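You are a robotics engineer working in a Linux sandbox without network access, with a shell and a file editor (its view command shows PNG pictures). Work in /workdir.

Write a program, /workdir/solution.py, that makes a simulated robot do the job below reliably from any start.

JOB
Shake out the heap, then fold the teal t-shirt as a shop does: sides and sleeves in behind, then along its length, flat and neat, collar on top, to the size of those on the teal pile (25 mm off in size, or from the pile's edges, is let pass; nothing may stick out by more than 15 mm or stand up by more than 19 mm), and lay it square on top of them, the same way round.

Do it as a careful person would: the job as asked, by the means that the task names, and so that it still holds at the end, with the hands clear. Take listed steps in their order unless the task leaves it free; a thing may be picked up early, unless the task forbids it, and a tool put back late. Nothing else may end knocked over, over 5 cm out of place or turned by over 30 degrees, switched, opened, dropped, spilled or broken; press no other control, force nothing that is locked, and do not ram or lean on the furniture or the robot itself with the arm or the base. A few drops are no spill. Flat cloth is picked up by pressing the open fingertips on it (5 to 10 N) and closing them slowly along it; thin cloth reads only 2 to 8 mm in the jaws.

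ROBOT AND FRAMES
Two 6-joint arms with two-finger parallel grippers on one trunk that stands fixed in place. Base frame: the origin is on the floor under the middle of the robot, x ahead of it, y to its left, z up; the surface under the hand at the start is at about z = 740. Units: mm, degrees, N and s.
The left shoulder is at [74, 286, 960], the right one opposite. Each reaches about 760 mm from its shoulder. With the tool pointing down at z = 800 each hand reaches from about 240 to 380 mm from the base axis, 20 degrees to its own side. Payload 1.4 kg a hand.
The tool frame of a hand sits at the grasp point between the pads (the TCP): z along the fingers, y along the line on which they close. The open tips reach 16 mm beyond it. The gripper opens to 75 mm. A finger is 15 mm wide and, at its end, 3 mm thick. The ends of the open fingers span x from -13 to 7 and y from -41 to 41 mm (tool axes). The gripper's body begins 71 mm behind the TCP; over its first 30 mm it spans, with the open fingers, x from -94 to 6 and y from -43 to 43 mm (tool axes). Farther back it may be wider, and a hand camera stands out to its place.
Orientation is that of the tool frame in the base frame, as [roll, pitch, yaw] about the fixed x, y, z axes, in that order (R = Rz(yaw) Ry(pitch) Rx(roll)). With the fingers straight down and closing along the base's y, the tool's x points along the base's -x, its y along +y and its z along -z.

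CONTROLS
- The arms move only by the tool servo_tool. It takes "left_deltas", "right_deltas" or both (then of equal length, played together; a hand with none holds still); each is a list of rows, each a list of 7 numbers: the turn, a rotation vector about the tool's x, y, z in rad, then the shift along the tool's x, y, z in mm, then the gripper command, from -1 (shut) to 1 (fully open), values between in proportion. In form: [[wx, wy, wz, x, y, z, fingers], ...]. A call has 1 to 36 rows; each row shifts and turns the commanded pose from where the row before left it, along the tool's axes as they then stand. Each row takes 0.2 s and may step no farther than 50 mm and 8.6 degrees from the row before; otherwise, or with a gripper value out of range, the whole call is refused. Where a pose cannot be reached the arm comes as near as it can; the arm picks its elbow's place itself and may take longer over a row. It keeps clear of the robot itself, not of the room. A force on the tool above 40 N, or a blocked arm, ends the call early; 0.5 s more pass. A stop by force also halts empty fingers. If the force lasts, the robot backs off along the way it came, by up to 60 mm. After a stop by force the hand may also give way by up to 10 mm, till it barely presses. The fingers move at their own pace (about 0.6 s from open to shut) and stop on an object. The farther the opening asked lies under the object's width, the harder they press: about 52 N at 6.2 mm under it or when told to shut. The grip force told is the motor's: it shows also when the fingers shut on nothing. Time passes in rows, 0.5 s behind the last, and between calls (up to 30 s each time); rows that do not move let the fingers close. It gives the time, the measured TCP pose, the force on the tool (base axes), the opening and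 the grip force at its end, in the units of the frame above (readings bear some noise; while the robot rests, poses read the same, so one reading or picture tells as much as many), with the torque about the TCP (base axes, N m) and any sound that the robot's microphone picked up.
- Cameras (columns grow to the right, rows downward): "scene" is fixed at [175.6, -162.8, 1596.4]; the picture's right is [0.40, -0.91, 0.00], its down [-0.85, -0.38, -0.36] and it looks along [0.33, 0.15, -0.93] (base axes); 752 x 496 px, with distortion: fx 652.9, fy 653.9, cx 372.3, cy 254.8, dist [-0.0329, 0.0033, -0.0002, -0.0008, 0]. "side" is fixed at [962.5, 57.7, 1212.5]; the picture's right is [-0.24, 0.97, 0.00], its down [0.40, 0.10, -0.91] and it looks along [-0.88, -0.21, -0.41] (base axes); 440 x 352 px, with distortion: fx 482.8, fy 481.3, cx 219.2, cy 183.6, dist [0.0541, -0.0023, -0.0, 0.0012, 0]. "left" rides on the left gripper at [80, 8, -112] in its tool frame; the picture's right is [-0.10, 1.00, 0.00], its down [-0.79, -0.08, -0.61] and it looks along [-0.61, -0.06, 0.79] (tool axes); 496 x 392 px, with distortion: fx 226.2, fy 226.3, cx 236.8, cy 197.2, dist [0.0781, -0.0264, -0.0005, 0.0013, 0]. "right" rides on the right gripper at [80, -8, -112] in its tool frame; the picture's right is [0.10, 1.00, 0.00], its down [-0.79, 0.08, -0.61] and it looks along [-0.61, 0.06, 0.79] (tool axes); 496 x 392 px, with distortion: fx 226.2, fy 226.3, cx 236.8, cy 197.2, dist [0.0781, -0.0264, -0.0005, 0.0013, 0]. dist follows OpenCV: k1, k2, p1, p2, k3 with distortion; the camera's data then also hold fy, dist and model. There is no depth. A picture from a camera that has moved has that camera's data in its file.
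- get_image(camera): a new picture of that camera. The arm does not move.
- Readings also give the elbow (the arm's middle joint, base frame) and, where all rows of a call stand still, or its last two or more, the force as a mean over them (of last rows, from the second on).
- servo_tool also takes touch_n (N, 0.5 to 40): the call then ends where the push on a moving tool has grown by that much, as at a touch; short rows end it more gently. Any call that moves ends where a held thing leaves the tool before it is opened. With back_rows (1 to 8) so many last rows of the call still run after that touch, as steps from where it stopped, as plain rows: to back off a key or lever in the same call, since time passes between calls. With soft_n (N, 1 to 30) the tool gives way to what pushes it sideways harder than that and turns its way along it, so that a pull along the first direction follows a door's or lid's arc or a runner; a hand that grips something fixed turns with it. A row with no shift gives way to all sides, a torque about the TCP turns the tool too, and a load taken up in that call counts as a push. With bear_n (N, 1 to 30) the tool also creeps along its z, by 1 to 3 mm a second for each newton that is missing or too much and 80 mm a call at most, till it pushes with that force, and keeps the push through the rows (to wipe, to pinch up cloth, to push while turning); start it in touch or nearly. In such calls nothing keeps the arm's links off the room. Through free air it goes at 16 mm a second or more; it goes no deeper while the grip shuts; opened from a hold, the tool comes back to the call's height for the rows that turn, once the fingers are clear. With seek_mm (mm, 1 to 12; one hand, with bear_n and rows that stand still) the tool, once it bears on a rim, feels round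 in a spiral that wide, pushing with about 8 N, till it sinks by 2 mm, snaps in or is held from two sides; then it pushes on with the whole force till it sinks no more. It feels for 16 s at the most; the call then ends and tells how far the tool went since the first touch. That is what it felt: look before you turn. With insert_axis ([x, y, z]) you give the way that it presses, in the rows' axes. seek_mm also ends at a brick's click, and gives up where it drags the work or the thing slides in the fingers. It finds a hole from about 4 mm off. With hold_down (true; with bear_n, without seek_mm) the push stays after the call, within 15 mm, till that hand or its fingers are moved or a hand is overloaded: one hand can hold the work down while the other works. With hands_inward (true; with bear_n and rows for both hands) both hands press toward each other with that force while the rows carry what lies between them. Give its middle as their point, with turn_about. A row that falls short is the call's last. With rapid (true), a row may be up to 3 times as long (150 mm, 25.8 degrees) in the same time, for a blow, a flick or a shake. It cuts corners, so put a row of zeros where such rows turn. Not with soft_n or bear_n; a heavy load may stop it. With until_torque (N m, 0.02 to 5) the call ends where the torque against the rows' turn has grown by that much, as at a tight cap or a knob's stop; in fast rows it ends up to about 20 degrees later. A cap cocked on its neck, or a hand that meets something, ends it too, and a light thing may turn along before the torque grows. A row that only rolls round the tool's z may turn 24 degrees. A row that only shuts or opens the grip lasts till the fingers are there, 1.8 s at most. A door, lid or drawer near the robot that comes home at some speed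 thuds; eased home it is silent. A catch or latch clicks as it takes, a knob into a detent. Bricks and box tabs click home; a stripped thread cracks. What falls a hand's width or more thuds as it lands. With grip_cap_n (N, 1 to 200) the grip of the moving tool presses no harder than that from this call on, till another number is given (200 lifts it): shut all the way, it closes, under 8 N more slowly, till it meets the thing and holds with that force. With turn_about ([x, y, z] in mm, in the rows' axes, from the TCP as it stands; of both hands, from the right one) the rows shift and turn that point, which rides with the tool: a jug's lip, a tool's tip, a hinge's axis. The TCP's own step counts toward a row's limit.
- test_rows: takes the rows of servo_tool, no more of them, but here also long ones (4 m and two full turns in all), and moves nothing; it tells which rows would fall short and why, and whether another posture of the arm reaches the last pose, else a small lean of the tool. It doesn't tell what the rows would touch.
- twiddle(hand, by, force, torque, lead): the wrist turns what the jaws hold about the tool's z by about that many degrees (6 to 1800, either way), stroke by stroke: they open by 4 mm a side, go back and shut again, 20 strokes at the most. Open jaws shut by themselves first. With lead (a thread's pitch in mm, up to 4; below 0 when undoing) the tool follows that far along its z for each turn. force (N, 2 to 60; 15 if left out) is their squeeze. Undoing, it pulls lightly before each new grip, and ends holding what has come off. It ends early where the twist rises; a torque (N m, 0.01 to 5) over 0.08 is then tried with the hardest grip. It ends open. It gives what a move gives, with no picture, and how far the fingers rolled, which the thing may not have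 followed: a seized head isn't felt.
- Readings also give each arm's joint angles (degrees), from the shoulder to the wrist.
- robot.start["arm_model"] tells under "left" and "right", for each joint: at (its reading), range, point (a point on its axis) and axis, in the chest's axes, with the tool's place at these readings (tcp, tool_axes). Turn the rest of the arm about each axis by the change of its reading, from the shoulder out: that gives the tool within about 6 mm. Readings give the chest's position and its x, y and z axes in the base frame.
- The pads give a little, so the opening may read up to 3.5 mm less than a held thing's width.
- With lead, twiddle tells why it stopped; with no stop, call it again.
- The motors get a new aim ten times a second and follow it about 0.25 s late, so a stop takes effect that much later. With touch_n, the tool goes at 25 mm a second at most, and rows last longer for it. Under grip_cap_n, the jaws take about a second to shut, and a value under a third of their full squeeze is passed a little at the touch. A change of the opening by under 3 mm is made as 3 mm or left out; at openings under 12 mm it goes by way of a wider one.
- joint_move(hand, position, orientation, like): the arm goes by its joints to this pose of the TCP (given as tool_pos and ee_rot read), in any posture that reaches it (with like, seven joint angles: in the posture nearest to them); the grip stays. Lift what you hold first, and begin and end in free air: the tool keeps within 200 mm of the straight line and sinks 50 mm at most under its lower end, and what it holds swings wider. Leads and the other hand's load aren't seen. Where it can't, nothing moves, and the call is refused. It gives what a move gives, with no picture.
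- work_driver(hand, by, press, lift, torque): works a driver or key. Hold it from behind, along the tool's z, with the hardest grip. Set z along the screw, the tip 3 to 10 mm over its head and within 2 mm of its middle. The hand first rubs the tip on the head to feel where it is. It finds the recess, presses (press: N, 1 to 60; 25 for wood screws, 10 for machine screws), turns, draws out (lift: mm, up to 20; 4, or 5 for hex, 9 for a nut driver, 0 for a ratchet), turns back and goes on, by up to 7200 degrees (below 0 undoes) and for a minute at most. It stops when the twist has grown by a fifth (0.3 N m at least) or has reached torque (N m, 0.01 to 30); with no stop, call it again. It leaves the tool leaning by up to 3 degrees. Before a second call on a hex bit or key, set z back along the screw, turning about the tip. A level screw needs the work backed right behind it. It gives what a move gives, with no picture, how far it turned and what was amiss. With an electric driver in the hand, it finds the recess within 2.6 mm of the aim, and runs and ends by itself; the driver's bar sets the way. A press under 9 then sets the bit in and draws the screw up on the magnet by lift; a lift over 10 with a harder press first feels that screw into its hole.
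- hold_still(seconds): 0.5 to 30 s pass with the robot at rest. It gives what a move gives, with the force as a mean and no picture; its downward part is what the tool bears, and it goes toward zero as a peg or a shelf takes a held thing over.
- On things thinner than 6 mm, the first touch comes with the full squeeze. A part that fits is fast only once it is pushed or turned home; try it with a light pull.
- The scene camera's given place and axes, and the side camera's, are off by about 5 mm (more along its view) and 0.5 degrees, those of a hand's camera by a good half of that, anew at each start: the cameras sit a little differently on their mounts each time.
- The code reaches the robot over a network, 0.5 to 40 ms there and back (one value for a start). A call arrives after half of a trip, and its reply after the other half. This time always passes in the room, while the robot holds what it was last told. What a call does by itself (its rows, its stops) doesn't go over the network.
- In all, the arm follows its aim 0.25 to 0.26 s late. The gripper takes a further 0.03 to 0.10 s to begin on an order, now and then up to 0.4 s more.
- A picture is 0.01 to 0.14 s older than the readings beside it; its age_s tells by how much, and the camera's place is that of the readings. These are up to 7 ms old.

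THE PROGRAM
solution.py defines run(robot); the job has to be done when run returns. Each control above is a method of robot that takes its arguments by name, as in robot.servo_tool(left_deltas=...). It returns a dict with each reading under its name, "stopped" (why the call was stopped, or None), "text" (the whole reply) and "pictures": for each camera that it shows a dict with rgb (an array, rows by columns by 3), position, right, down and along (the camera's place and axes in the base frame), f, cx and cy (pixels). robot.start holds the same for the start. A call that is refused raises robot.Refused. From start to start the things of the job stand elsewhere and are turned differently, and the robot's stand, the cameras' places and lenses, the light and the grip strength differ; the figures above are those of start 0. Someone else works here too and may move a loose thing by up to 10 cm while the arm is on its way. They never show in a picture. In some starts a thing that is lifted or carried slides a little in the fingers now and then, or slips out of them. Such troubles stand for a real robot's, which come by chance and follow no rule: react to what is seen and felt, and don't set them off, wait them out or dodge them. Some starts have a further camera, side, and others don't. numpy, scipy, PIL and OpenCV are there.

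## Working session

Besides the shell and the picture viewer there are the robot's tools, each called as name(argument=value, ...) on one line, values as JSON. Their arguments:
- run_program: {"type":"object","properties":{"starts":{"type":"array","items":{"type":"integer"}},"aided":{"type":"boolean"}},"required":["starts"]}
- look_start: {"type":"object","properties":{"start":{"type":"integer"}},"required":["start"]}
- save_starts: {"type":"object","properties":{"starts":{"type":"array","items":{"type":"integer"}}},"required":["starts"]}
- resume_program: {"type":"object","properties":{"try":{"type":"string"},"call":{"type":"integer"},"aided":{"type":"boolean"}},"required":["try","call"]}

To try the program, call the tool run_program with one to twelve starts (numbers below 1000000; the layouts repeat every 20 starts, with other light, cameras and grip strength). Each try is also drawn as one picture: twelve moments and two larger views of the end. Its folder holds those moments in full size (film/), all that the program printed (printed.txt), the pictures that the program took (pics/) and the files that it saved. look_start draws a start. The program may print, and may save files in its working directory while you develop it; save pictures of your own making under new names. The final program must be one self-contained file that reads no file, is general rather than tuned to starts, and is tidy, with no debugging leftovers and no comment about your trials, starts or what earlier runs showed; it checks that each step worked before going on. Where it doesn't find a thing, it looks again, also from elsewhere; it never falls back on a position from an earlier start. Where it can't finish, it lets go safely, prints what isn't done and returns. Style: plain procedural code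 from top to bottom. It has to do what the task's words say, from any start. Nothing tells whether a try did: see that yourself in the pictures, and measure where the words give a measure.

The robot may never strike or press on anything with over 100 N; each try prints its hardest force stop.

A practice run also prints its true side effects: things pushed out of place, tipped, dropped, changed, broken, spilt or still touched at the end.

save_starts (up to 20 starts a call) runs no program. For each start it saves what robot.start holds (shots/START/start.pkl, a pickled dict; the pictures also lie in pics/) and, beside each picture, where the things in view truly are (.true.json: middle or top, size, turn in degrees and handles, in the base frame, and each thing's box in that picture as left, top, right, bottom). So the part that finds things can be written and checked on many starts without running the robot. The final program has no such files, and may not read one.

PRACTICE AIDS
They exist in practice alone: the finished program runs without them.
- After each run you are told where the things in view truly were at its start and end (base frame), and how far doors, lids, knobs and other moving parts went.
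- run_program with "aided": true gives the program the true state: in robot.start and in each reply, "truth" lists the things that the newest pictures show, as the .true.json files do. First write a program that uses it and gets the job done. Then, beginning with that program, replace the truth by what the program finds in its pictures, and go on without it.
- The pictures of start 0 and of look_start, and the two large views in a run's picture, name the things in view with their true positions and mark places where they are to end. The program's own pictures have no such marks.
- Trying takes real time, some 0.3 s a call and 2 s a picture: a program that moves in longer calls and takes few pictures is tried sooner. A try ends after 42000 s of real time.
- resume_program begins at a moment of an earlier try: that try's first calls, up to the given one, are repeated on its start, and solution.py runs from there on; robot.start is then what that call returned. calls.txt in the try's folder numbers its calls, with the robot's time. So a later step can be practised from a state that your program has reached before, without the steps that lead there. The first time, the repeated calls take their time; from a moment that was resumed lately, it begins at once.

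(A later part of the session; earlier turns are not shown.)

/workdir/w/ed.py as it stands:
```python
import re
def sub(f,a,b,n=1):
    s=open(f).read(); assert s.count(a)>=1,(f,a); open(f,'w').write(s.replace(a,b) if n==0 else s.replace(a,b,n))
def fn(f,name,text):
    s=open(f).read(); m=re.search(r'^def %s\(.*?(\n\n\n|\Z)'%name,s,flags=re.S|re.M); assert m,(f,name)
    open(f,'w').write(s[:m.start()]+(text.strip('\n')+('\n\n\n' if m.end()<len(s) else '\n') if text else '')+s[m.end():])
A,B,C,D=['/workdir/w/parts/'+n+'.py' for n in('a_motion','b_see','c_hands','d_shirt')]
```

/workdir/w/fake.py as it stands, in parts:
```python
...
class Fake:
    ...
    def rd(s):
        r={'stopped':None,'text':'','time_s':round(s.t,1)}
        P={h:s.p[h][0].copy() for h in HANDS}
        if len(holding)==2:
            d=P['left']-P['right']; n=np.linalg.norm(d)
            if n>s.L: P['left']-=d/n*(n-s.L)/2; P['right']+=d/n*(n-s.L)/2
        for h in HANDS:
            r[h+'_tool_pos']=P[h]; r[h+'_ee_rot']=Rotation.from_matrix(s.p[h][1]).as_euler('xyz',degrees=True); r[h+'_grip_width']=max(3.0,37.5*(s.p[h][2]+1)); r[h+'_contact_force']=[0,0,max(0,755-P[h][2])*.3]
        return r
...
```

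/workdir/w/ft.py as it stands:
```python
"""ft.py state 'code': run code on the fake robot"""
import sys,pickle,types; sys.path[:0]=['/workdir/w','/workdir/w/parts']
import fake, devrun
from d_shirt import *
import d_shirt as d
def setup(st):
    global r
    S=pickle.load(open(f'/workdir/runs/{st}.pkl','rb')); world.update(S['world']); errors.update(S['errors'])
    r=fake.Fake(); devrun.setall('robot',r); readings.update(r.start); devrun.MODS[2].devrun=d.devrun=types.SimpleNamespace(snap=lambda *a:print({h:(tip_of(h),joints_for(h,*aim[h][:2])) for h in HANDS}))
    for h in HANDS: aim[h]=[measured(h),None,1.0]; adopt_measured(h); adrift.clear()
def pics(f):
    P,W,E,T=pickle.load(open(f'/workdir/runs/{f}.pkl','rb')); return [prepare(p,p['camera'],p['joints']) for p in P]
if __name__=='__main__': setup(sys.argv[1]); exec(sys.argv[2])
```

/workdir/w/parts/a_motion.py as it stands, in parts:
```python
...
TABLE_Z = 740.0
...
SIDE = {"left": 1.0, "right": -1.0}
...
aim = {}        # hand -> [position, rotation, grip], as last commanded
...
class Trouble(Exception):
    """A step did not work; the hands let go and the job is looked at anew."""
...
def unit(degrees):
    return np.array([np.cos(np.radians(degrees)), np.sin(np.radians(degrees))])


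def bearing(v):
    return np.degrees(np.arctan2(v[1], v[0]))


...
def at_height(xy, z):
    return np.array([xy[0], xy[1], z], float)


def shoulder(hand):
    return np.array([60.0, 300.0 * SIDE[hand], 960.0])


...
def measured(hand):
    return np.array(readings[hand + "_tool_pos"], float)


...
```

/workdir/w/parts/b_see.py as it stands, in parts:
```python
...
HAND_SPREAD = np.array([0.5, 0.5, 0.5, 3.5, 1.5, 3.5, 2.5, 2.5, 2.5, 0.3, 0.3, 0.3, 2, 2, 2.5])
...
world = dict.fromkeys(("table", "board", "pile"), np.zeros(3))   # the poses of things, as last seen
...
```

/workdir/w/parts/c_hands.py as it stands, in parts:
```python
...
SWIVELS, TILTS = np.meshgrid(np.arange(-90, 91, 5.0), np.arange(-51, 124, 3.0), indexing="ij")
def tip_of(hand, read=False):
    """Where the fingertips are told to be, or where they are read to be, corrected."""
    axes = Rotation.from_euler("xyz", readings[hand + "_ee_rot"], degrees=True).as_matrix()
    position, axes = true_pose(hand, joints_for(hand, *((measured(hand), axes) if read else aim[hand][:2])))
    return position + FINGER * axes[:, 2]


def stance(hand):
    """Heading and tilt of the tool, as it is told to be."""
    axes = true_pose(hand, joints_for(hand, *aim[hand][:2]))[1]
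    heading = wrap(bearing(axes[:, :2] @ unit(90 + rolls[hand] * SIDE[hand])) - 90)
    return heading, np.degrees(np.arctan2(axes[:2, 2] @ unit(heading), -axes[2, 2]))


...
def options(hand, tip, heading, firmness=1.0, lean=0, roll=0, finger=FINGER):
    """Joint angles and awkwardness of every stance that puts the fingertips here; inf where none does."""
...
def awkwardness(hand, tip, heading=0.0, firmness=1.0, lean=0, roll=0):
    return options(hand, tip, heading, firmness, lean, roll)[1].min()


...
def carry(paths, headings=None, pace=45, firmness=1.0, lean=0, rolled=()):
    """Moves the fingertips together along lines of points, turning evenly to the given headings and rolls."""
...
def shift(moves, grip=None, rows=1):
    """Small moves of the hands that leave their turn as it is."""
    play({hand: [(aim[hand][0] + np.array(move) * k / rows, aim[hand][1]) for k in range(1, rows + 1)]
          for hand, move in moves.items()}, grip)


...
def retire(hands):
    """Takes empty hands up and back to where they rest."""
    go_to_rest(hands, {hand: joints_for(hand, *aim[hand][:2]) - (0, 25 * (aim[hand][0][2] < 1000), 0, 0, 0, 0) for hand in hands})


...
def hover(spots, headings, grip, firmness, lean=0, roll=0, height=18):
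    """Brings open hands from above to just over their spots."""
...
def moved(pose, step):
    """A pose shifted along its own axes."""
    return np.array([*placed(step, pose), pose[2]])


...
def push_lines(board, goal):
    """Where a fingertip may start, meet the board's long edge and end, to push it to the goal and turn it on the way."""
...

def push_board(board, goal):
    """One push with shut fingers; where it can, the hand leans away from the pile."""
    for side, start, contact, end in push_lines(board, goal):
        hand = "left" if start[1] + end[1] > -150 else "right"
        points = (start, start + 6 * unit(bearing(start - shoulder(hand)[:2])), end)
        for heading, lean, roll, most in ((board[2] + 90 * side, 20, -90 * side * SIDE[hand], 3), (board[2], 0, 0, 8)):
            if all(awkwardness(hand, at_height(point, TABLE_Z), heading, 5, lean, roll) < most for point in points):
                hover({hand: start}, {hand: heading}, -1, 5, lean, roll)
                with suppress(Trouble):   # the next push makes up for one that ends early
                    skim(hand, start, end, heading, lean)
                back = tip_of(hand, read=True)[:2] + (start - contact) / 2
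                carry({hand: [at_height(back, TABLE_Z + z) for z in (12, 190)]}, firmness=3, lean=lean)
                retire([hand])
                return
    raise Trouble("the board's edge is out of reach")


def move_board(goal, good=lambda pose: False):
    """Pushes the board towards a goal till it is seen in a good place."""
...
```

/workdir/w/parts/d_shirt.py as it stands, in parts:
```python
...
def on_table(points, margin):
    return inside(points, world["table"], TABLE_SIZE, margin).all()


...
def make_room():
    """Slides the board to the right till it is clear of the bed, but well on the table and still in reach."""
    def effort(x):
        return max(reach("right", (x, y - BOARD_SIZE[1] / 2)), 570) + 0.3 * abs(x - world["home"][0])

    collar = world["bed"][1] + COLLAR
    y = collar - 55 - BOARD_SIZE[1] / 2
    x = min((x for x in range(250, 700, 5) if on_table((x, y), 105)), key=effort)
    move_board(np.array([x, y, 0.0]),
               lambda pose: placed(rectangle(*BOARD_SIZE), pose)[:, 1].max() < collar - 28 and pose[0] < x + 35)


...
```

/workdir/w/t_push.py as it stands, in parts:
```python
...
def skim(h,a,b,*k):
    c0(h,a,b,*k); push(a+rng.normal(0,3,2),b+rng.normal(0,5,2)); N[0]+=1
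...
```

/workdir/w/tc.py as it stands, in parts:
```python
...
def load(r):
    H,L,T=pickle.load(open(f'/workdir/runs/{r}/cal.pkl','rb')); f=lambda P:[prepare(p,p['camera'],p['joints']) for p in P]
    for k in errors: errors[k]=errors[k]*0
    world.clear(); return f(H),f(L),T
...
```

```bash
cd /workdir; grep -h "^MARK" runs/089_start232/log.txt runs/085_start203/log.txt runs/083_start165/log.txt; awk '/^#/{s+=substr($2,1,length($2)-1)} /^MARK/{print $2, s/60; s=0}' runs/089_start232/log.txt; sed -i 's/types.SimpleNamespace(snap=/types.SimpleNamespace(judge=lambda:0,keep=lambda *a:0,snap=/' w/ft.py; cd w; timeout 550 python3 t_push.py 1 0 2 4 6 8 10 12 14 16 18 > /tmp/p1.txt 2>&1 & cd /workdir/w; timeout 550 python3 t_push.py 2 1 3 5 7 9 11 13 15 17 19 > /tmp/p2.txt 2>&1; wait; cat /tmp/p1.txt /tmp/p2.txt; uptime
```

```text
MARK cal 24 21:25:00
MARK make_room 63 21:26:48
MARK take_heap 78 21:28:43
MARK take_shoulders 117 21:50:29
MARK take_one_side 153 22:03:18
MARK fold_second_side 174 22:09:38
MARK late 174 22:09:38
MARK swing_round 191 22:13:02
MARK fold_length 236 22:29:34
MARK push_away 280 22:44:14
MARK stack 433 23:03:11
MARK scan2 450 23:03:53
MARK put_board_back 525 23:21:07
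MARK cal 24 18:06:47
MARK make_room 36 18:07:16
MARK take_heap 48 18:08:05
MARK take_shoulders 85 18:18:16
MARK take_one_side 116 18:25:53
MARK fold_second_side 133 18:28:19
MARK late 133 18:28:19
MARK swing_round 148 18:29:51
MARK fold_length 192 18:37:26
MARK push_away 262 18:44:51
MARK stack 353 18:55:45
MARK check_pile 362 18:56:03
MARK scan2 362 18:56:03
MARK put_board_back 460 19:06:59
MARK cal 24 15:37:23
MARK make_room 36 15:37:57
MARK take_heap 48 15:39:58
MARK take_shoulders 86 15:49:37
MARK take_one_side 117 16:00:18
MARK fold_sides 133 16:03:17
MARK late 133 16:03:17
MARK swing_round 148 16:05:10
MARK fold_length 191 16:12:53
MARK push_away 233 16:18:40
MARK stack 330 16:28:07
MARK scan2 344 16:28:23
MARK put_board_back 380 16:32:18
cal 0.533333
make_room 1.66667
take_heap 1.83333
take_shoulders 21.7167
take_one_side 12.7
fold_second_side 6.2
late 0
swing_round 3.33333
fold_length 16.0167
push_away 14.2667
stack 18.0667
scan2 0.6
put_board_back 17.05
0 1 [ 304. -652.   -1.] deep -19 3 [404. -32.   1.] 2 [ 368. -521.  -10.] err [13. -7.  3.]
2 1 [ 398. -608.   -3.] deep -17 3 [415.  12.  -0.] 3 [ 390. -546.    6.] err [ 1. -8.  1.]
4 1 [ 314. -669.   -1.] deep -20 3 [406. -33.   1.] 3 [ 347. -613.   -5.] err [  6. -10.  -0.]
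6 1 [ 399. -601.    1.] deep -18 3 [402.  13.  -0.] 2 [ 429. -493.    2.] err [-5. -1. -3.]
8 1 [ 390. -599.   -3.] deep -19 3 [385. -15.  -3.] 2 [ 407. -516.   -8.] err [ 6. 12.  1.]
10 3 [ 402. -601.   -2.] deep -19 3 [400.  38.   1.] 2 [ 508. -406.   11.] err [ -1. -10.  -4.]
12 1 [ 469. -584.    4.] deep 4 7 [402.  49.   3.] 2 [ 533. -391.    9.] err [-4. -4. -4.]
14 1 [ 443. -594.    6.] 0 [ 443. -594.    6.] !! the right hand cannot reach [ 439. -784.  752.] err [ -80. -211.   -3.]
16 1 [ 396. -610.    0.] deep -22 3 [410.  19.   1.] 2 [ 469. -490.   -6.] err [ -1. -10.   2.]
18 4 [ 392. -608.   -0.] deep -28 3 [409. -18.  -1.] 2 [ 496. -404.   13.] err [-14.   9.  -5.]
1 1 [ 352. -604.   -4.] deep -18 3 [408. -27.   1.] 2 [ 366. -503.   -5.] err [12. -4.  3.]
5 1 [ 336. -625.   -4.] deep -19 3 [404.  42.   2.] 3 [ 348. -551.   -8.] err [ 7. -3.  3.]
7 1 [ 335. -641.   -0.] deep -24 3 [400.  35.   1.] 3 [ 342. -580.   -1.] err [ 6. -2. -1.]
9 1 [ 358. -610.   -8.] deep -15 3 [409.   7.  -2.] 3 [ 366. -582.  -10.] err [ 5. -4.  1.]
13 4 [ 441. -611.   -1.] deep -11 4 [398. -19.  -1.] 2 [ 574. -330.   11.] err [-7. 10. -6.]
15 1 [ 400. -593.    1.] deep -15 3 [413.  -9.   1.] 2 [ 403. -510.    1.] err [-5. 14. -4.]
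17 1 [ 396. -607.    1.] deep -23 3 [411.   6.  -1.] 3 [ 410. -548.    6.] err [ -2. -15.   1.]
19 2 [ 466. -591.    6.] deep -6 6 [414. -27.  -1.] 2 [ 525. -366.   18.] err [-13.  10.  -1.]
 23:37:34 up 1 day,  2:53,  0 users,  load average: 0.43, 0.22, 0.10
```

```bash
cd /workdir/w; cat > /tmp/t10.py <<'E'
import c_hands as ch, traceback
L=pickle.load(open('/workdir/w/layouts.pkl','rb')); print(sorted(L))
rng=np.random.default_rng(0); c0=ch.skim
def sk(*a):
    try: c0(*a)
    except Trouble as e: print('   skim:',e,a); raise
ch.skim=sk; ch.print=lambda *a:0
for k in range(14):
    setup('084_start199/st/48'); world['table']=L[14][1]
    for h in HANDS: errors[h]=rng.normal(0,1,15)*HAND_SPREAD
    world['board']=np.array([450.,-598,4])+rng.normal(0,(8,8,3)); world['pile']=moved(world['board'],(-6,5)); print(world['board'])
    try: push_board(world['board'],np.array([385,-300,0.]))
    except Trouble as e: print('   !!',e)
E
cd ..; python3 w/ft.py 084_start199/st/48 "$(cat /tmp/t10.py)"
```

```text
[0, 1, 2, 4, 5, 6, 7, 8, 9, 10, 12, 13, 14, 15, 16, 17, 18, 19]
[ 441.9 -599.7    3.5]
[ 446.  -595.4    3.2]
[ 451.3 -602.7   -0. ]
[ 441.8 -606.3    4.8]
[ 445.8 -599.9    9.4]
[ 463.1 -608.3    2.2]
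[ 446.2 -606.     1.9]
[ 446.4 -606.5    3. ]
[ 442.3 -593.5    3.1]
[ 447.  -597.5    3.1]
[ 439.  -582.     6.8]
[ 445.4 -593.7    4.3]
[ 440.9 -599.2    7.2]
   skim: the right hand cannot reach [ 439. -777.  741.] ('right', array([ 439.8, -780.8]), array([ 380.7, -550.4]), 7.233501146517312, 0)
   !! the right hand cannot reach [ 442. -789.  752.]
[ 456.3 -608.4   -1.8]
```

```bash
cd /workdir/w; cat > /tmp/e.py <<'E'
from ed import *
sub(C,'''        points = (start, start + 6 * unit(bearing(start - shoulder(hand)[:2])), end)''','''        points = (start, start + 6 * unit(bearing(start - shoulder(hand)[:2])), contact, end)''')
E
PYTHONPATH=. python3 /tmp/e.py; cd ..;  python3 w/ft.py 084_start199/st/48 "$(sed 's/range(14)/range(40)/' /tmp/t10.py)" | grep -B1 "skim\|!!"; cd w; for s in 3 4; do (for t in $s 1$s 2$s; do timeout 500 python3 t_push.py $t 10 12 13 14 18 19; done > /tmp/p$s.txt 2>&1 &) ; done; sleep 100; cat /tmp/p3.txt /tmp/p4.txt
```

```text
[ 440.9 -599.2    7.2]
   skim: the right hand cannot reach [ 439. -777.  741.] ('right', array([ 439.8, -780.8]), array([ 380.7, -550.4]), 7.233501146517312, 0)
   !! the right hand cannot reach [ 442. -789.  752.]
--
[ 443.6 -612.9    0.8]
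   skim: the right hand cannot reach [ 457. -789.  739.] ('right', array([ 457.9, -792.7]), array([ 408.2, -537.4]), 0.7755919987446931, 0)
   !! the right hand cannot reach [ 459. -801.  752.]
--
[ 443.9 -594.8    3. ]
   skim: the right hand cannot reach [ 461. -770.  741.] ('right', array([ 461.8, -774.1]), array([ 403.8, -520.8]), 3.023445481084514, 0)
   !! the right hand cannot reach [ 464. -782.  752.]
--
[ 453.  -588.7    3. ]
   skim: the fingertips have got onto the board ('right', array([ 437.4, -769.7]), array([ 380.8, -556.4]), 2.991360338508847, 0)
--
[ 454.4 -601.7   -1.1]
   skim: the fingertips have got onto the board ('right', array([ 475.2, -782.1]), array([ 418.6, -525. ]), -1.085231054080384, 0)
10 3 [ 405. -602.    1.] deep -7 3 [405.  16.  -1.] 2 [ 493. -395.   11.] err [-7.  5. -4.]
12 1 [ 473. -589.    5.] deep 2 6 [414. -19.  -2.] 2 [ 533. -368.    7.] err [-11.  12.  -6.]
13 4 [ 439. -603.   -1.] deep -20 4 [410.  51.  -0.] 2 [ 569. -343.   12.] err [ 0. -1. -4.]
14 1 [ 458. -585.    5.] 0 [ 458. -585.    5.] !! the board would not slide to its place err [ -64. -203.   -4.]
18 4 [ 407. -601.    0.] deep -14 3 [403.  14.   2.] 2 [ 497. -425.   12.] err [-12.  -1.  -7.]
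19 3 [ 460. -602.   -0.] deep -13 5 [410.  23.   0.] 2 [ 528. -361.   13.] err [-14.   9.  -7.]
10 1 [ 423. -587.    8.] deep -19 3 [404. -27.   1.] 2 [ 499. -394.   13.] err [-3. -2. -2.]
12 1 [ 467. -586.    5.] deep -9 4 [413.   2.  -1.] 2 [ 542. -382.   11.] err [ 1.  1. -2.]
13 4 [ 436. -611.   -1.] deep -2 4 [418. -49.  -1.] 2 [ 576. -340.   13.] err [-4.  1. -5.]
14 1 [ 458. -595.    9.] deep -22 4 [403.  10.  -0.] 2 [ 506. -387.    8.] err [-5. -0. -1.]
18 4 [ 402. -601.    0.] deep -20 3 [407.   4.   0.] 2 [ 501. -419.   15.] err [-9. -4. -4.]
19 1 [ 477. -576.   11.] !! the right hand cannot reach [ 523. -759.  752.] err [ -65. -203.   -8.]
10 3 [ 404. -602.    1.] deep -19 3 [409. -32.  -1.] 2 [ 486. -397.   14.] err [-7. -2. -0.]
12 1 [ 465. -593.    8.] deep 2 6 [397. -34.   0.] 2 [ 540. -388.   11.] err [-3.  0. -3.]
13 1 [ 494. -567.    8.] !! the right hand cannot reach [ 527. -752.  752.] err [ -78. -229.   -9.]
14 1 [ 461. -587.    3.] deep -20 3 [400.   4.   0.] 2 [ 529. -380.    7.] err [ 1. -3. -3.]
18 4 [ 406. -598.    4.] deep -19 3 [414. -35.   1.] 2 [ 499. -405.   16.] err [-10.   7.  -3.]
19 3 [ 468. -597.    2.] deep -4 6 [405.  45.   0.] 2 [ 531. -360.   16.] err [-8.  5. -4.]
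10 3 [ 400. -606.    0.] deep -17 3 [411.  20.  -2.] 2 [ 496. -397.   10.] err [-9.  7. -4.]
12 1 [ 477. -580.    8.] 0 [ 477. -580.    8.] !! the right hand cannot reach [ 539. -761.  752.] err [ -68. -198.   -6.]
13 4 [ 439. -617.   -3.] deep -19 3 [414.  -6.   1.] 2 [ 566. -338.   13.] err [-9.  4. -4.]
14 1 [ 461. -589.    5.] deep -3 4 [402.   9.  -1.] 2 [ 525. -389.    8.] err [-1. -5. -2.]
18 4 [ 401. -598.    3.] deep -22 3 [403.  41.   0.] 2 [ 506. -417.   16.] err [-6.  0. -4.]
19 2 [ 461. -597.    6.] deep -7 6 [410.  -9.   0.] 2 [ 533. -376.   15.] err [-2. -4. -5.]
10 2 [ 406. -594.    4.] deep -21 3 [414. -35.  -0.] 2 [ 486. -399.   14.] err [-4. -0. -2.]
12 1 [ 470. -588.    4.] deep -7 5 [414.  22.   1.] 2 [ 540. -379.    9.] err [-0.  1. -4.]
13 4 [ 437. -615.   -2.] deep -20 3 [419.   5.  -0.] 2 [ 563. -334.    9.] err [-12.  10.  -8.]
14 1 [ 455. -597.    3.] deep -20 4 [416.  -5.  -0.] 2 [ 517. -383.    8.] err [-8. -2. -1.]
18 2 [ 437. -596.    5.] deep -5 4 [405. -37.  -2.] 2 [ 497. -409.   14.] err [-12.   5.  -6.]
19 1 [ 476. -581.    8.] deep 10 5 [403.  24.  -5.] 2 [ 533. -373.   16.] err [-8. -9. -3.]
10 1 [ 422. -585.    6.] 0 [ 422. -585.    6.] !! the right hand cannot reach [ 454. -770.  752.] err [ -79. -187.   -8.]
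12 1 [ 477. -592.    8.] 1 [ 489. -470.  -17.] !! the board would not slide to its place err [-58. -89. -29.]
13 4 [ 442. -611.    0.] deep -7 4 [418.  35.  -1.] 2 [ 571. -347.   11.] err [-11.   3.  -5.]
14 1 [ 458. -590.    4.] deep 1 6 [412. -34.  -1.] 2 [ 513. -380.    7.] err [-3.  4. -3.]
18 4 [ 411. -601.    1.] deep -21 3 [416. -18.   0.] 2 [ 512. -425.   14.] err [-5. -3. -5.]
19 2 [ 477. -592.    6.] deep 2 6 [406. -28.  -1.] 3 [ 546. -376.   15.] err [ 7. -8. -4.]
```

```bash
cd /workdir/w; cat > /tmp/t11.py <<'E'
import c_hands as ch, traceback
L=pickle.load(open('/workdir/w/layouts.pkl','rb'))
rng=np.random.default_rng(0); c0=ch.skim
def sk(*a):
    try: c0(*a)
    except Trouble as e:
        print('   skim:',e,a, rolls, stance('right'))
        for g in (-8,0,4,8,16):
            j,c=options('right',at_height(a[1]+unit(bearing(a[2]-a[1]))*g,740),a[3],5); ok=np.isfinite(c); print(g,round(c.min(),1),[(int(s),int(t)) for s,t in zip(SWIVELS[ok],TILTS[ok])][:30])
        raise
ch.skim=sk; ch.print=lambda *a:0
for k in range(40):
    setup('084_start199/st/48'); world['table']=L[14][1]
    for h in HANDS: errors[h]=rng.normal(0,1,15)*HAND_SPREAD
    world['board']=np.array([450.,-598,4])+rng.normal(0,(8,8,3)); world['pile']=moved(world['board'],(-6,5))
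    try: push_board(world['board'],np.array([385,-300,0.]))
    except Trouble as e: print('   !!',e)
E
cd ..; python3 w/ft.py 084_start199/st/48 "$(cat /tmp/t11.py)"
```

```text
   skim: the right hand cannot reach [ 439. -777.  741.] ('right', array([ 439.8, -780.8]), array([ 380.7, -550.4]), 7.233501146517312, 0) {'left': 0.0, 'right': 0} (-2.7664988534826875, 45.000000000000014)
-8 inf []
0 2.1 [(-10, 45)]
4 inf []
8 1.5 [(-5, 45)]
16 1.1 [(-5, 42), (-5, 45)]
   !! the right hand cannot reach [ 442. -789.  752.]
   skim: the right hand cannot reach [ 457. -789.  739.] ('right', array([ 457.9, -792.7]), array([ 408.2, -537.4]), 0.7755919987446931, 0) {'left': 0.0, 'right': 0} (-9.224408001255313, 44.99999999999997)
-8 inf []
0 2.1 [(-10, 45)]
4 inf []
8 1.4 [(-5, 45)]
16 1.1 [(-5, 42), (-5, 45), (0, 45)]
   !! the right hand cannot reach [ 459. -801.  752.]
   skim: the right hand cannot reach [ 461. -770.  741.] ('right', array([ 461.8, -774.1]), array([ 403.8, -520.8]), 3.023445481084514, 0) {'left': 0.0, 'right': 0} (-6.976554518915464, 45.00000000000002)
-8 inf []
0 2.1 [(-10, 45)]
4 inf []
8 1.4 [(-5, 45)]
16 1.1 [(-5, 42), (-5, 45), (0, 45)]
   !! the right hand cannot reach [ 464. -782.  752.]
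   skim: the fingertips have got onto the board ('right', array([ 437.4, -769.7]), array([ 380.8, -556.4]), 2.991360338508847, 0) {'left': 0.0, 'right': 0} (-2.008639661491145, 45.00000000000001)
-8 2.9 [(-10, 45)]
0 2.1 [(-10, 42), (-10, 45)]
4 1.5 [(-10, 42), (-10, 45), (-5, 45)]
8 1.1 [(-5, 45)]
16 1.0 [(-5, 42), (-5, 45), (0, 45)]
   skim: the fingertips have got onto the board ('right', array([ 475.2, -782.1]), array([ 418.6, -525. ]), -1.085231054080384, 0) {'left': 0.0, 'right': 0} (-6.085231054080367, 44.99999999999998)
-8 3.2 [(-10, 45)]
0 2.1 [(-10, 45)]
4 1.5 [(-10, 42), (-10, 45), (-5, 45)]
8 1.1 [(-5, 45)]
16 0.9 [(-5, 42), (-5, 45), (0, 45)]
```

```bash
cd /workdir/w; cat > /tmp/e.py <<'E'
from ed import *
fn(C,'push_board','''
def push_board(board, goal):
    """One push with shut fingers; where it can, the hand leans away from the pile."""
    for side, start, contact, end in push_lines(board, goal):
        hand = "left" if start[1] + end[1] > -150 else "right"
        back = 8 * unit(bearing(start - end))
        points = (*np.linspace(start + back / 2, contact, 6), end)
        for heading, lean, roll, most in ((board[2] + 90 * side, 20, -90 * side * SIDE[hand], 3), (board[2], 0, 0, 8)):
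            if all(awkwardness(hand, at_height(point, TABLE_Z - 3), heading, 5, lean, roll) < most for point in points):
                hover({hand: start}, {hand: heading}, -1, 5, lean, roll)
                with suppress(Trouble):   # the next push makes up for one that ends early
                    skim(hand, start, end, heading, lean)
                shift({hand: measured(hand) - aim[hand][0] + at_height(back, 8)}, rows=2)
                carry({hand: [at_height(tip_of(hand)[:2] - back, TABLE_Z + 190)]}, firmness=3, lean=lean)
                retire([hand])
                return
    raise Trouble("the board's edge is out of reach")
''')
sub(D,'on_table((x, y), 105)','on_table((x, y), 90)')
sub('/workdir/w/fake.py','max(0,755-P[h][2])*.3','max(0,749-P[h][2])*.3')
E
PYTHONPATH=. python3 /tmp/e.py; for s in 3 4; do (for t in $s 1$s 2$s 3$s; do timeout 500 python3 t_push.py $t 10 12 13 14 18 19; done > /tmp/p$s.txt 2>&1 ) & done; wait; cat /tmp/p3.txt /tmp/p4.txt; python3 -c "
import pickle;L=pickle.load(open('layouts.pkl','rb'))
for k in sorted(L): print(k,L[k][1].round(),L[k][2].round())"
```

```text
10 3 [ 394. -604.    1.] deep -8 3 [404.  16.  -1.] 2 [ 493. -395.   11.] err [-7.  4. -4.]
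12 1 [ 463. -588.    5.] deep -5 4 [418. -18.  -1.] 2 [ 537. -382.    9.] err [-8. -1. -4.]
13 3 [ 420. -610.   -3.] deep -19 3 [410.   3.   1.] 2 [ 558. -333.   11.] err [-14.   7.  -5.]
14 1 [ 451. -598.    6.] deep -7 5 [408.  38.  -1.] 2 [ 515. -382.    7.] err [-5.  3. -2.]
18 4 [ 392. -605.    3.] deep -18 3 [420. -22.  -0.] 2 [ 506. -412.   15.] err [-9.  4. -5.]
19 2 [ 460. -593.    4.] deep -13 4 [405.  22.  -4.] 3 [ 543. -376.   12.] err [ 3. -4. -7.]
10 3 [ 398. -599.    1.] deep -20 3 [414. -13.  -1.] 2 [ 495. -395.   11.] err [-7. -3. -4.]
12 1 [ 463. -592.    5.] deep -12 4 [423.  28.  -1.] 2 [ 543. -385.    8.] err [-9. -6. -5.]
13 3 [ 419. -616.   -3.] deep -12 3 [403.  31.  -0.] 2 [ 576. -342.   13.] err [-7.  1. -3.]
14 1 [ 443. -596.    9.] deep -20 3 [401.   1.   1.] 2 [ 507. -389.    7.] err [-4. -2. -3.]
18 4 [ 413. -602.   -1.] deep -9 3 [422.  22.   3.] 2 [ 511. -421.   19.] err [-1. -5. -1.]
19 3 [ 444. -603.    3.] deep -7 4 [411. -37.   1.] 2 [ 532. -366.   14.] err [-8.  4. -5.]
10 3 [ 398. -603.    1.] deep -19 3 [409. -32.  -1.] 2 [ 486. -397.   14.] err [-7. -2. -0.]
12 3 [ 435. -600.    1.] deep -5 3 [410.  21.   2.] 2 [ 535. -384.   14.] err [-7.  4.  0.]
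13 4 [ 408. -612.   -1.] deep -13 3 [401.  -6.   2.] 2 [ 577. -352.   13.] err [-5.  0. -3.]
14 1 [ 436. -591.    4.] deep -24 3 [407.   9.   0.] 2 [ 516. -385.    6.] err [ 0.  2. -4.]
18 4 [ 391. -607.    2.] deep -26 3 [398.  26.  -0.] 2 [ 499. -415.   15.] err [-7.  1. -5.]
19 4 [ 436. -601.    1.] deep -23 3 [408.   6.   1.] 2 [ 529. -368.   14.] err [-6.  3. -5.]
10 3 [ 395. -607.   -1.] deep -20 3 [402.  -1.   1.] 2 [ 495. -401.   12.] err [-7.  2. -3.]
12 3 [ 448. -598.    1.] deep -1 6 [407. -12.   1.] 2 [ 533. -375.   10.] err [-10.   7.  -3.]
13 4 [ 417. -605.   -1.] deep -18 3 [410.  44.  -0.] 3 [ 578. -351.   12.] err [ 7. -7. -4.]
14 1 [ 440. -589.    5.] deep -21 3 [398. -45.   1.] 2 [ 515. -388.    9.] err [ 2. -8. -1.]
18 4 [ 398. -599.    1.] deep -22 3 [401. -19.   0.] 3 [ 520. -424.   14.] err [ 5. -5. -5.]
19 2 [ 457. -596.    8.] deep -10 4 [417. -23.  -1.] 2 [ 529. -379.   17.] err [-5. -2. -3.]
10 3 [ 395. -607.    0.] deep -17 3 [411.  20.  -2.] 2 [ 496. -397.   10.] err [-9.  7. -4.]
12 3 [ 447. -602.    0.] deep -11 3 [397.   4.  -0.] 2 [ 542. -383.    9.] err [-4. -1. -4.]
13 4 [ 397. -608.   -1.] deep -17 3 [411. -28.  -1.] 2 [ 571. -337.   10.] err [-10.   6.  -6.]
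14 1 [ 430. -597.    7.] deep -22 3 [413.   9.   1.] 2 [ 510. -384.    8.] err [-4.  1. -2.]
18 4 [ 391. -612.    1.] deep -8 3 [398. -12.  -1.] 2 [ 492. -420.   17.] err [-19.   5.  -2.]
19 2 [ 453. -596.    5.] deep -5 5 [408. -16.  -3.] 2 [ 524. -356.    9.] err [-11.  13. -10.]
10 2 [ 407. -593.    4.] deep -21 3 [414. -35.  -0.] 2 [ 486. -399.   14.] err [-4. -0. -2.]
12 3 [ 436. -613.   -1.] deep -11 4 [401. -25.  -2.] 2 [ 537. -376.    7.] err [-4.  4. -6.]
13 4 [ 420. -600.   -1.] deep -16 3 [412. -20.   1.] 2 [ 558. -329.   12.] err [-14.  11.  -6.]
14 1 [ 442. -602.    5.] deep -4 4 [404.  31.  -1.] 2 [ 513. -396.    6.] err [-6. -5. -3.]
18 4 [ 391. -609.    1.] deep -20 3 [410.  40.   2.] 2 [ 491. -413.   14.] err [-16.   4.  -6.]
19 4 [ 438. -613.    0.] deep 6 5 [421. -67.  -6.] 2 [ 537. -370.   13.] err [-4.  3. -7.]
10 3 [ 399. -599.    1.] deep -23 3 [400.  26.  -0.] 2 [ 496. -398.   13.] err [-5.  1. -1.]
12 3 [ 441. -603.    2.] deep -17 3 [401.  28.   2.] 2 [ 539. -386.   11.] err [-3. -1. -2.]
13 6 [ 426. -602.   -3.] deep -10 3 [402. -36.  -1.] 2 [ 572. -338.    9.] err [-10.  11.  -8.]
14 1 [ 436. -591.    6.] deep -14 3 [415.  -2.   2.] 2 [ 516. -395.    8.] err [-1. -9. -1.]
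18 4 [ 397. -602.    0.] deep -23 3 [400. -23.   0.] 2 [ 500. -412.   17.] err [-10.   4.  -2.]
Traceback (most recent call last):
  File "/workdir/w/t_push.py", line 36, in <module>
    try: f(); out+=[N[0],B.round()]
         ~^^
  File "/workdir/w/t_push.py", line 28, in fetch
    PK=np.array([min(636,near_edge(0)+455)-rng.uniform(0,20),rng.uniform(-45,45),0]); DEEP[0]=-99; fetch_board(PK); out.append(f'deep {DEEP[0]:.0f}'); PK=None
                                                                                                   ~~~~~~~~~~~^^^^
  File "/workdir/w/parts/d_shirt.py", line 568, in fetch_board
    move_board(moved(goal, (-25, -300)), in_line)
    ~~~~~~~~~~^^^^^^^^^^^^^^^^^^^^^^^^^^^^^^^^^^^
  File "/workdir/w/parts/c_hands.py", line 277, in move_board
    push_board(world["board"], goal)
    ~~~~~~~~~~^^^^^^^^^^^^^^^^^^^^^^
  File "/workdir/w/parts/c_hands.py", line 264, in push_board
    shift({hand: measured(hand) - aim[hand][0] + at_height(back, 8)}, rows=2)
    ~~~~~^^^^^^^^^^^^^^^^^^^^^^^^^^^^^^^^^^^^^^^^^^^^^^^^^^^^^^^^^^^^^^^^^^^^
  File "/workdir/w/parts/c_hands.py", line 99, in shift
    play({hand: [(aim[hand][0] + np.array(move) * k / rows, aim[hand][1]) for k in range(1, rows + 1)]
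    ~~~~^^^^^^^^^^^^^^^^^^^^^^^^^^^^^^^^^^^^^^^^^^^^^^^^^^^^^^^^^^^^^^^^^^^^^^^^^^^^^^^^^^^^^^^^^^^^^^
  File "/workdir/w/parts/a_motion.py", line 147, in play
    reply = robot.servo_tool(rapid=rapid, **deltas)
  File "/workdir/w/fake.py", line 26, in servo_tool
    q=joints_for(h,*s.p[h][:2]); assert np.linalg.norm(pose_for(h,q)[0]-s.p[h][0])<.5 and (q>JOINT_LOW-4).all() and (q<JOINT_HIGH+4).all(),(h,q)
                                        ^^^^^^^^^^^^^^^^^^^^^^^^^^^^^^^^^^^^^^^^^^^^^^^^^^^^^^^^^^^^^^^^^^^^^^^^^^^^^^^^^^^^^^^^^^^^^^^^^^
AssertionError: ('right', array([-54.9,  86.5,  22. ,  39.5,  31.1, -31.4]))
10 3 [ 395. -605.    2.] deep -17 3 [404. -20.   2.] 2 [ 496. -397.   12.] err [-8. -2. -2.]
12 3 [ 440. -607.   -2.] deep 10 4 [409.   2.  -4.] 2 [ 531. -372.    9.] err [-8.  4. -4.]
13 3 [ 420. -609.   -0.] deep -16 3 [410. -23.   2.] 2 [ 569. -342.   13.] err [-5.  2. -3.]
14 1 [ 450. -599.    7.] deep -6 5 [411. -13.  -1.] 2 [ 511. -383.    6.] err [-5. -5. -2.]
18 4 [ 408. -607.    0.] deep -14 3 [399.  40.   1.] 2 [ 506. -419.   13.] err [-5.  3. -6.]
19 2 [ 462. -599.    7.] deep -0 4 [400.  12.  -1.] 2 [ 533. -376.   14.] err [-10.  -0.  -5.]
0 [ 552. -422.  -15.] [ 360. -518.  -14.]
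1 [ 540. -381.   -7.] [ 363. -506.   -9.]
2 [ 563. -366.   -4.] [ 391. -538.    4.]
4 [ 535. -422.  -12.] [ 344. -599.   -5.]
5 [ 524. -399.   -9.] [ 345. -549.  -12.]
6 [ 602. -309.    2.] [ 434. -492.    4.]
7 [ 521. -409.  -12.] [ 331. -579.    1.]
8 [ 551. -332.   -1.] [ 398. -527.   -8.]
9 [ 537. -385.   -7.] [ 363. -574.  -11.]
10 [ 646. -224.    8.] [ 502. -397.   15.]
12 [ 646. -155.   14.] [ 546. -382.   13.]
13 [ 644. -195.   10.] [ 575. -345.   17.]
14 [ 650. -171.   12.] [ 518. -384.    9.]
15 [ 583. -310.    1.] [ 411. -526.    5.]
16 [ 618. -293.    2.] [ 475. -473.   -8.]
17 [ 579. -368.   -4.] [ 416. -531.    5.]
18 [ 631. -212.   10.] [ 511. -419.   19.]
19 [ 663. -173.   12.] [ 540. -371.   19.]
```

```bash
cd /workdir && wc -l w/parts/*.py && cat w/head.txt && cat w/build.py && cat w/mk.py && cat w/parts/devrun.py 2>/dev/null || ls w
```

```text
  200 w/parts/a_motion.py
  313 w/parts/b_see.py
  279 w/parts/c_hands.py
  688 w/parts/d_shirt.py
 1480 total
"""Shakes out a heaped t-shirt, folds it as a shop does and lays it on the pile.

The cameras first find the table and the pile, and by them how the soft arms truly stand. The pile's board is slid
aside. The shirt is shaken and regripped till it hangs by its shoulders, laid on its face with one side folded in, and
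the other side is turned over. The chest is rolled over the hem. The board is brought before the folded shirt, which
is drawn up onto the pile, and then the board is slid back to where it stood.
"""
"""build.py [out]: joins the parts into one file without the debugging lines"""
import re,sys,glob,ast
out=sys.argv[1] if len(sys.argv)>1 else '/workdir/solution.py'
T=[]
for f in sorted(glob.glob('/workdir/w/parts/?_*.py')):
    L=[l for l in open(f).read().split('\n') if not re.match(r'''from \w_\w+ import \*|\s*devrun\.|\s*print\(["']\w+["'],''',l)]
    T.append('\n'.join(L).strip('\n'))
s=open('/workdir/w/head.txt').read()+'\n\n\n'.join(T)+'\n'; open(out,'w').write(s); tree=ast.parse(s)
names=[n.id for n in ast.walk(tree) if isinstance(n,ast.Name) and isinstance(n.ctx,ast.Load)]
for n in ast.walk(tree):
    if isinstance(n,ast.FunctionDef):
        if n.name not in names and n.name!='run': print('unused def',n.name)
        ld={m.id for m in ast.walk(n) if isinstance(m,ast.Name) and isinstance(m.ctx,ast.Load)}
        for v in {m.id for m in ast.walk(n) if isinstance(m,ast.Name) and isinstance(m.ctx,ast.Store)}|{a.arg for a in n.args.args}:
            if v not in ld and v not in('_','robot'): print('unused',v,'in',n.name)
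for n in tree.body:
    if isinstance(n,ast.Assign):
        for m in ast.walk(n.targets[0]):
            if isinstance(m,ast.Name) and m.id not in names: print('unused const',m.id)
print(len(s.split('\n')),'lines; longest',max(map(len,s.split('\n'))))
"""mk.py try call 'code' | - : driver that resumes (and runs the whole job when begun at a start)"""
import sys,glob,textwrap
t,n,code=sys.argv[1:4]
if code=='-': code=sys.stdin.read()
st={int(t.split('start')[1]):(max((f for f in glob.glob(f'/workdir/runs/{t}/st/*.pkl') if int(f.split('/')[-1][:-4])<=int(n)),key=lambda f:int(f.split('/')[-1][:-4])),int(n)) for t,n in zip(t.split(','),n.split(','))}
open('/workdir/solution.py','w').write(f'''import sys; sys.path.insert(0,'/workdir/w')
import devrun; from devrun import mark, snap
from d_shirt import *
import d_shirt as d, traceback
def late(): assert time.time()-T0<72*60, 'dev limit'
def scan1(): devrun.scan((430,10))
def scan2(): snap(('scene','side')); devrun.judge(); attempt(check_pile)
ALL=[make_room, take_heap, take_shoulders, take_one_side, fold_second_side, late, swing_round, fold_length, push_away, stack, scan2, put_board_back]
import time; T0=time.time(); so=d.shake_out
def limited(m):
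    assert time.time()-T0<{sys.argv[4] if len(sys.argv)>4 else 42}*60, 'dev limit'
    return so(m)
d.shake_out=limited
def steps(*fs):
    for f in fs: adrift.update(HANDS); f(); mark(f.__name__)
def rest(f): steps(*ALL[ALL.index(f):])
def run(r):
    try:
        if r.start['time_s']<0.5:
            devrun.begin(r); find_bearings(); world['home']=world['board']; world['bed']=choose_bed(); print(world['bed']); mark('cal')
            while not (attempt(*ALL[:8]) and insist(push_away) and insist(stack) and attempt(scan2) and insist(put_board_back)) and time.time()-T0<40*60: pass
            return
        NO=devrun.devlog.startno(); st,n={st}[NO]; R=devrun.begin(r,st); R.n=n
{textwrap.indent(code,' '*8)}
    except Exception: traceback.print_exc(file=sys.stdout)
''')
__pycache__
body.pkl
build.py
cal0.png
cal1.py
cal13.png
cal19.png
cal3.png
cal4.png
cal7.png
cal9.pkl
cal_20.pkl
cal_21.pkl
cal_22.pkl
cal_24.pkl
cal_25.pkl
cal_27.pkl
cal_29.pkl
cal_32.pkl
cal_33.pkl
cal_34.pkl
cal_38.pkl
cal_39.pkl
caps.py
chain.py
clash_in.pkl
cu.py
dev.py
devlog.py
devrun.py
drv_full.py
drv_last.py
drv_probe.py
e1.py
ed.py
fake.py
ff.py
fin.py
fs.py
ft.py
hc.py
head.txt
hm.py
jo10.pkl
jo9.pkl
kin.py
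layouts.pkl
lg.py
lk.py
m_scene0.png
m_scene1.png
m_side.png
mk.py
mont.py
ms.sh
o.png
o1
o2
o2.png
o3.png
parts
parts_A
parts_B
parts_C
parts_D
parts_E
parts_F
parts_G
parts_H
parts_I
parts_J
parts_K
parts_L
parts_M
parts_N
parts_O
parts_P
parts_Q
parts_R
parts_S
parts_S2
parts_T
pb.py
pinches.py
pk.py
probe.py
rad.npy
raw.py
rec_start40.pkl
rec_start46.pkl
sc.py
seg.sh
sight.pkl
sl.sh
sn.py
sp.py
sum.sh
surv.py
surv2.py
t.png
t1.py
t2.py
t3.py
t4.py
t5.py
t6.py
t7.py
t8.py
t9.py
t_bed.py
t_body.py
t_cal.py
t_chk.py
t_ez.py
t_ez2.py
t_fake.py
t_fr.py
t_jo.py
t_jo2.py
t_jo3.py
t_jo4.py
t_jo5.py
t_jo6.py
t_jo7.py
t_jo8.py
t_lay.py
t_m.py
t_ov.py
t_pile.py
t_pk.py
t_pr.py
t_push.py
t_r2.py
t_sl.py
tc.py
tc.sh
tr.py
u.py
v.png
v.py
v1.png
v1.py
v2.png
v2.py
v3.py
v4.py
v5.py
v6.py
vl.py
```

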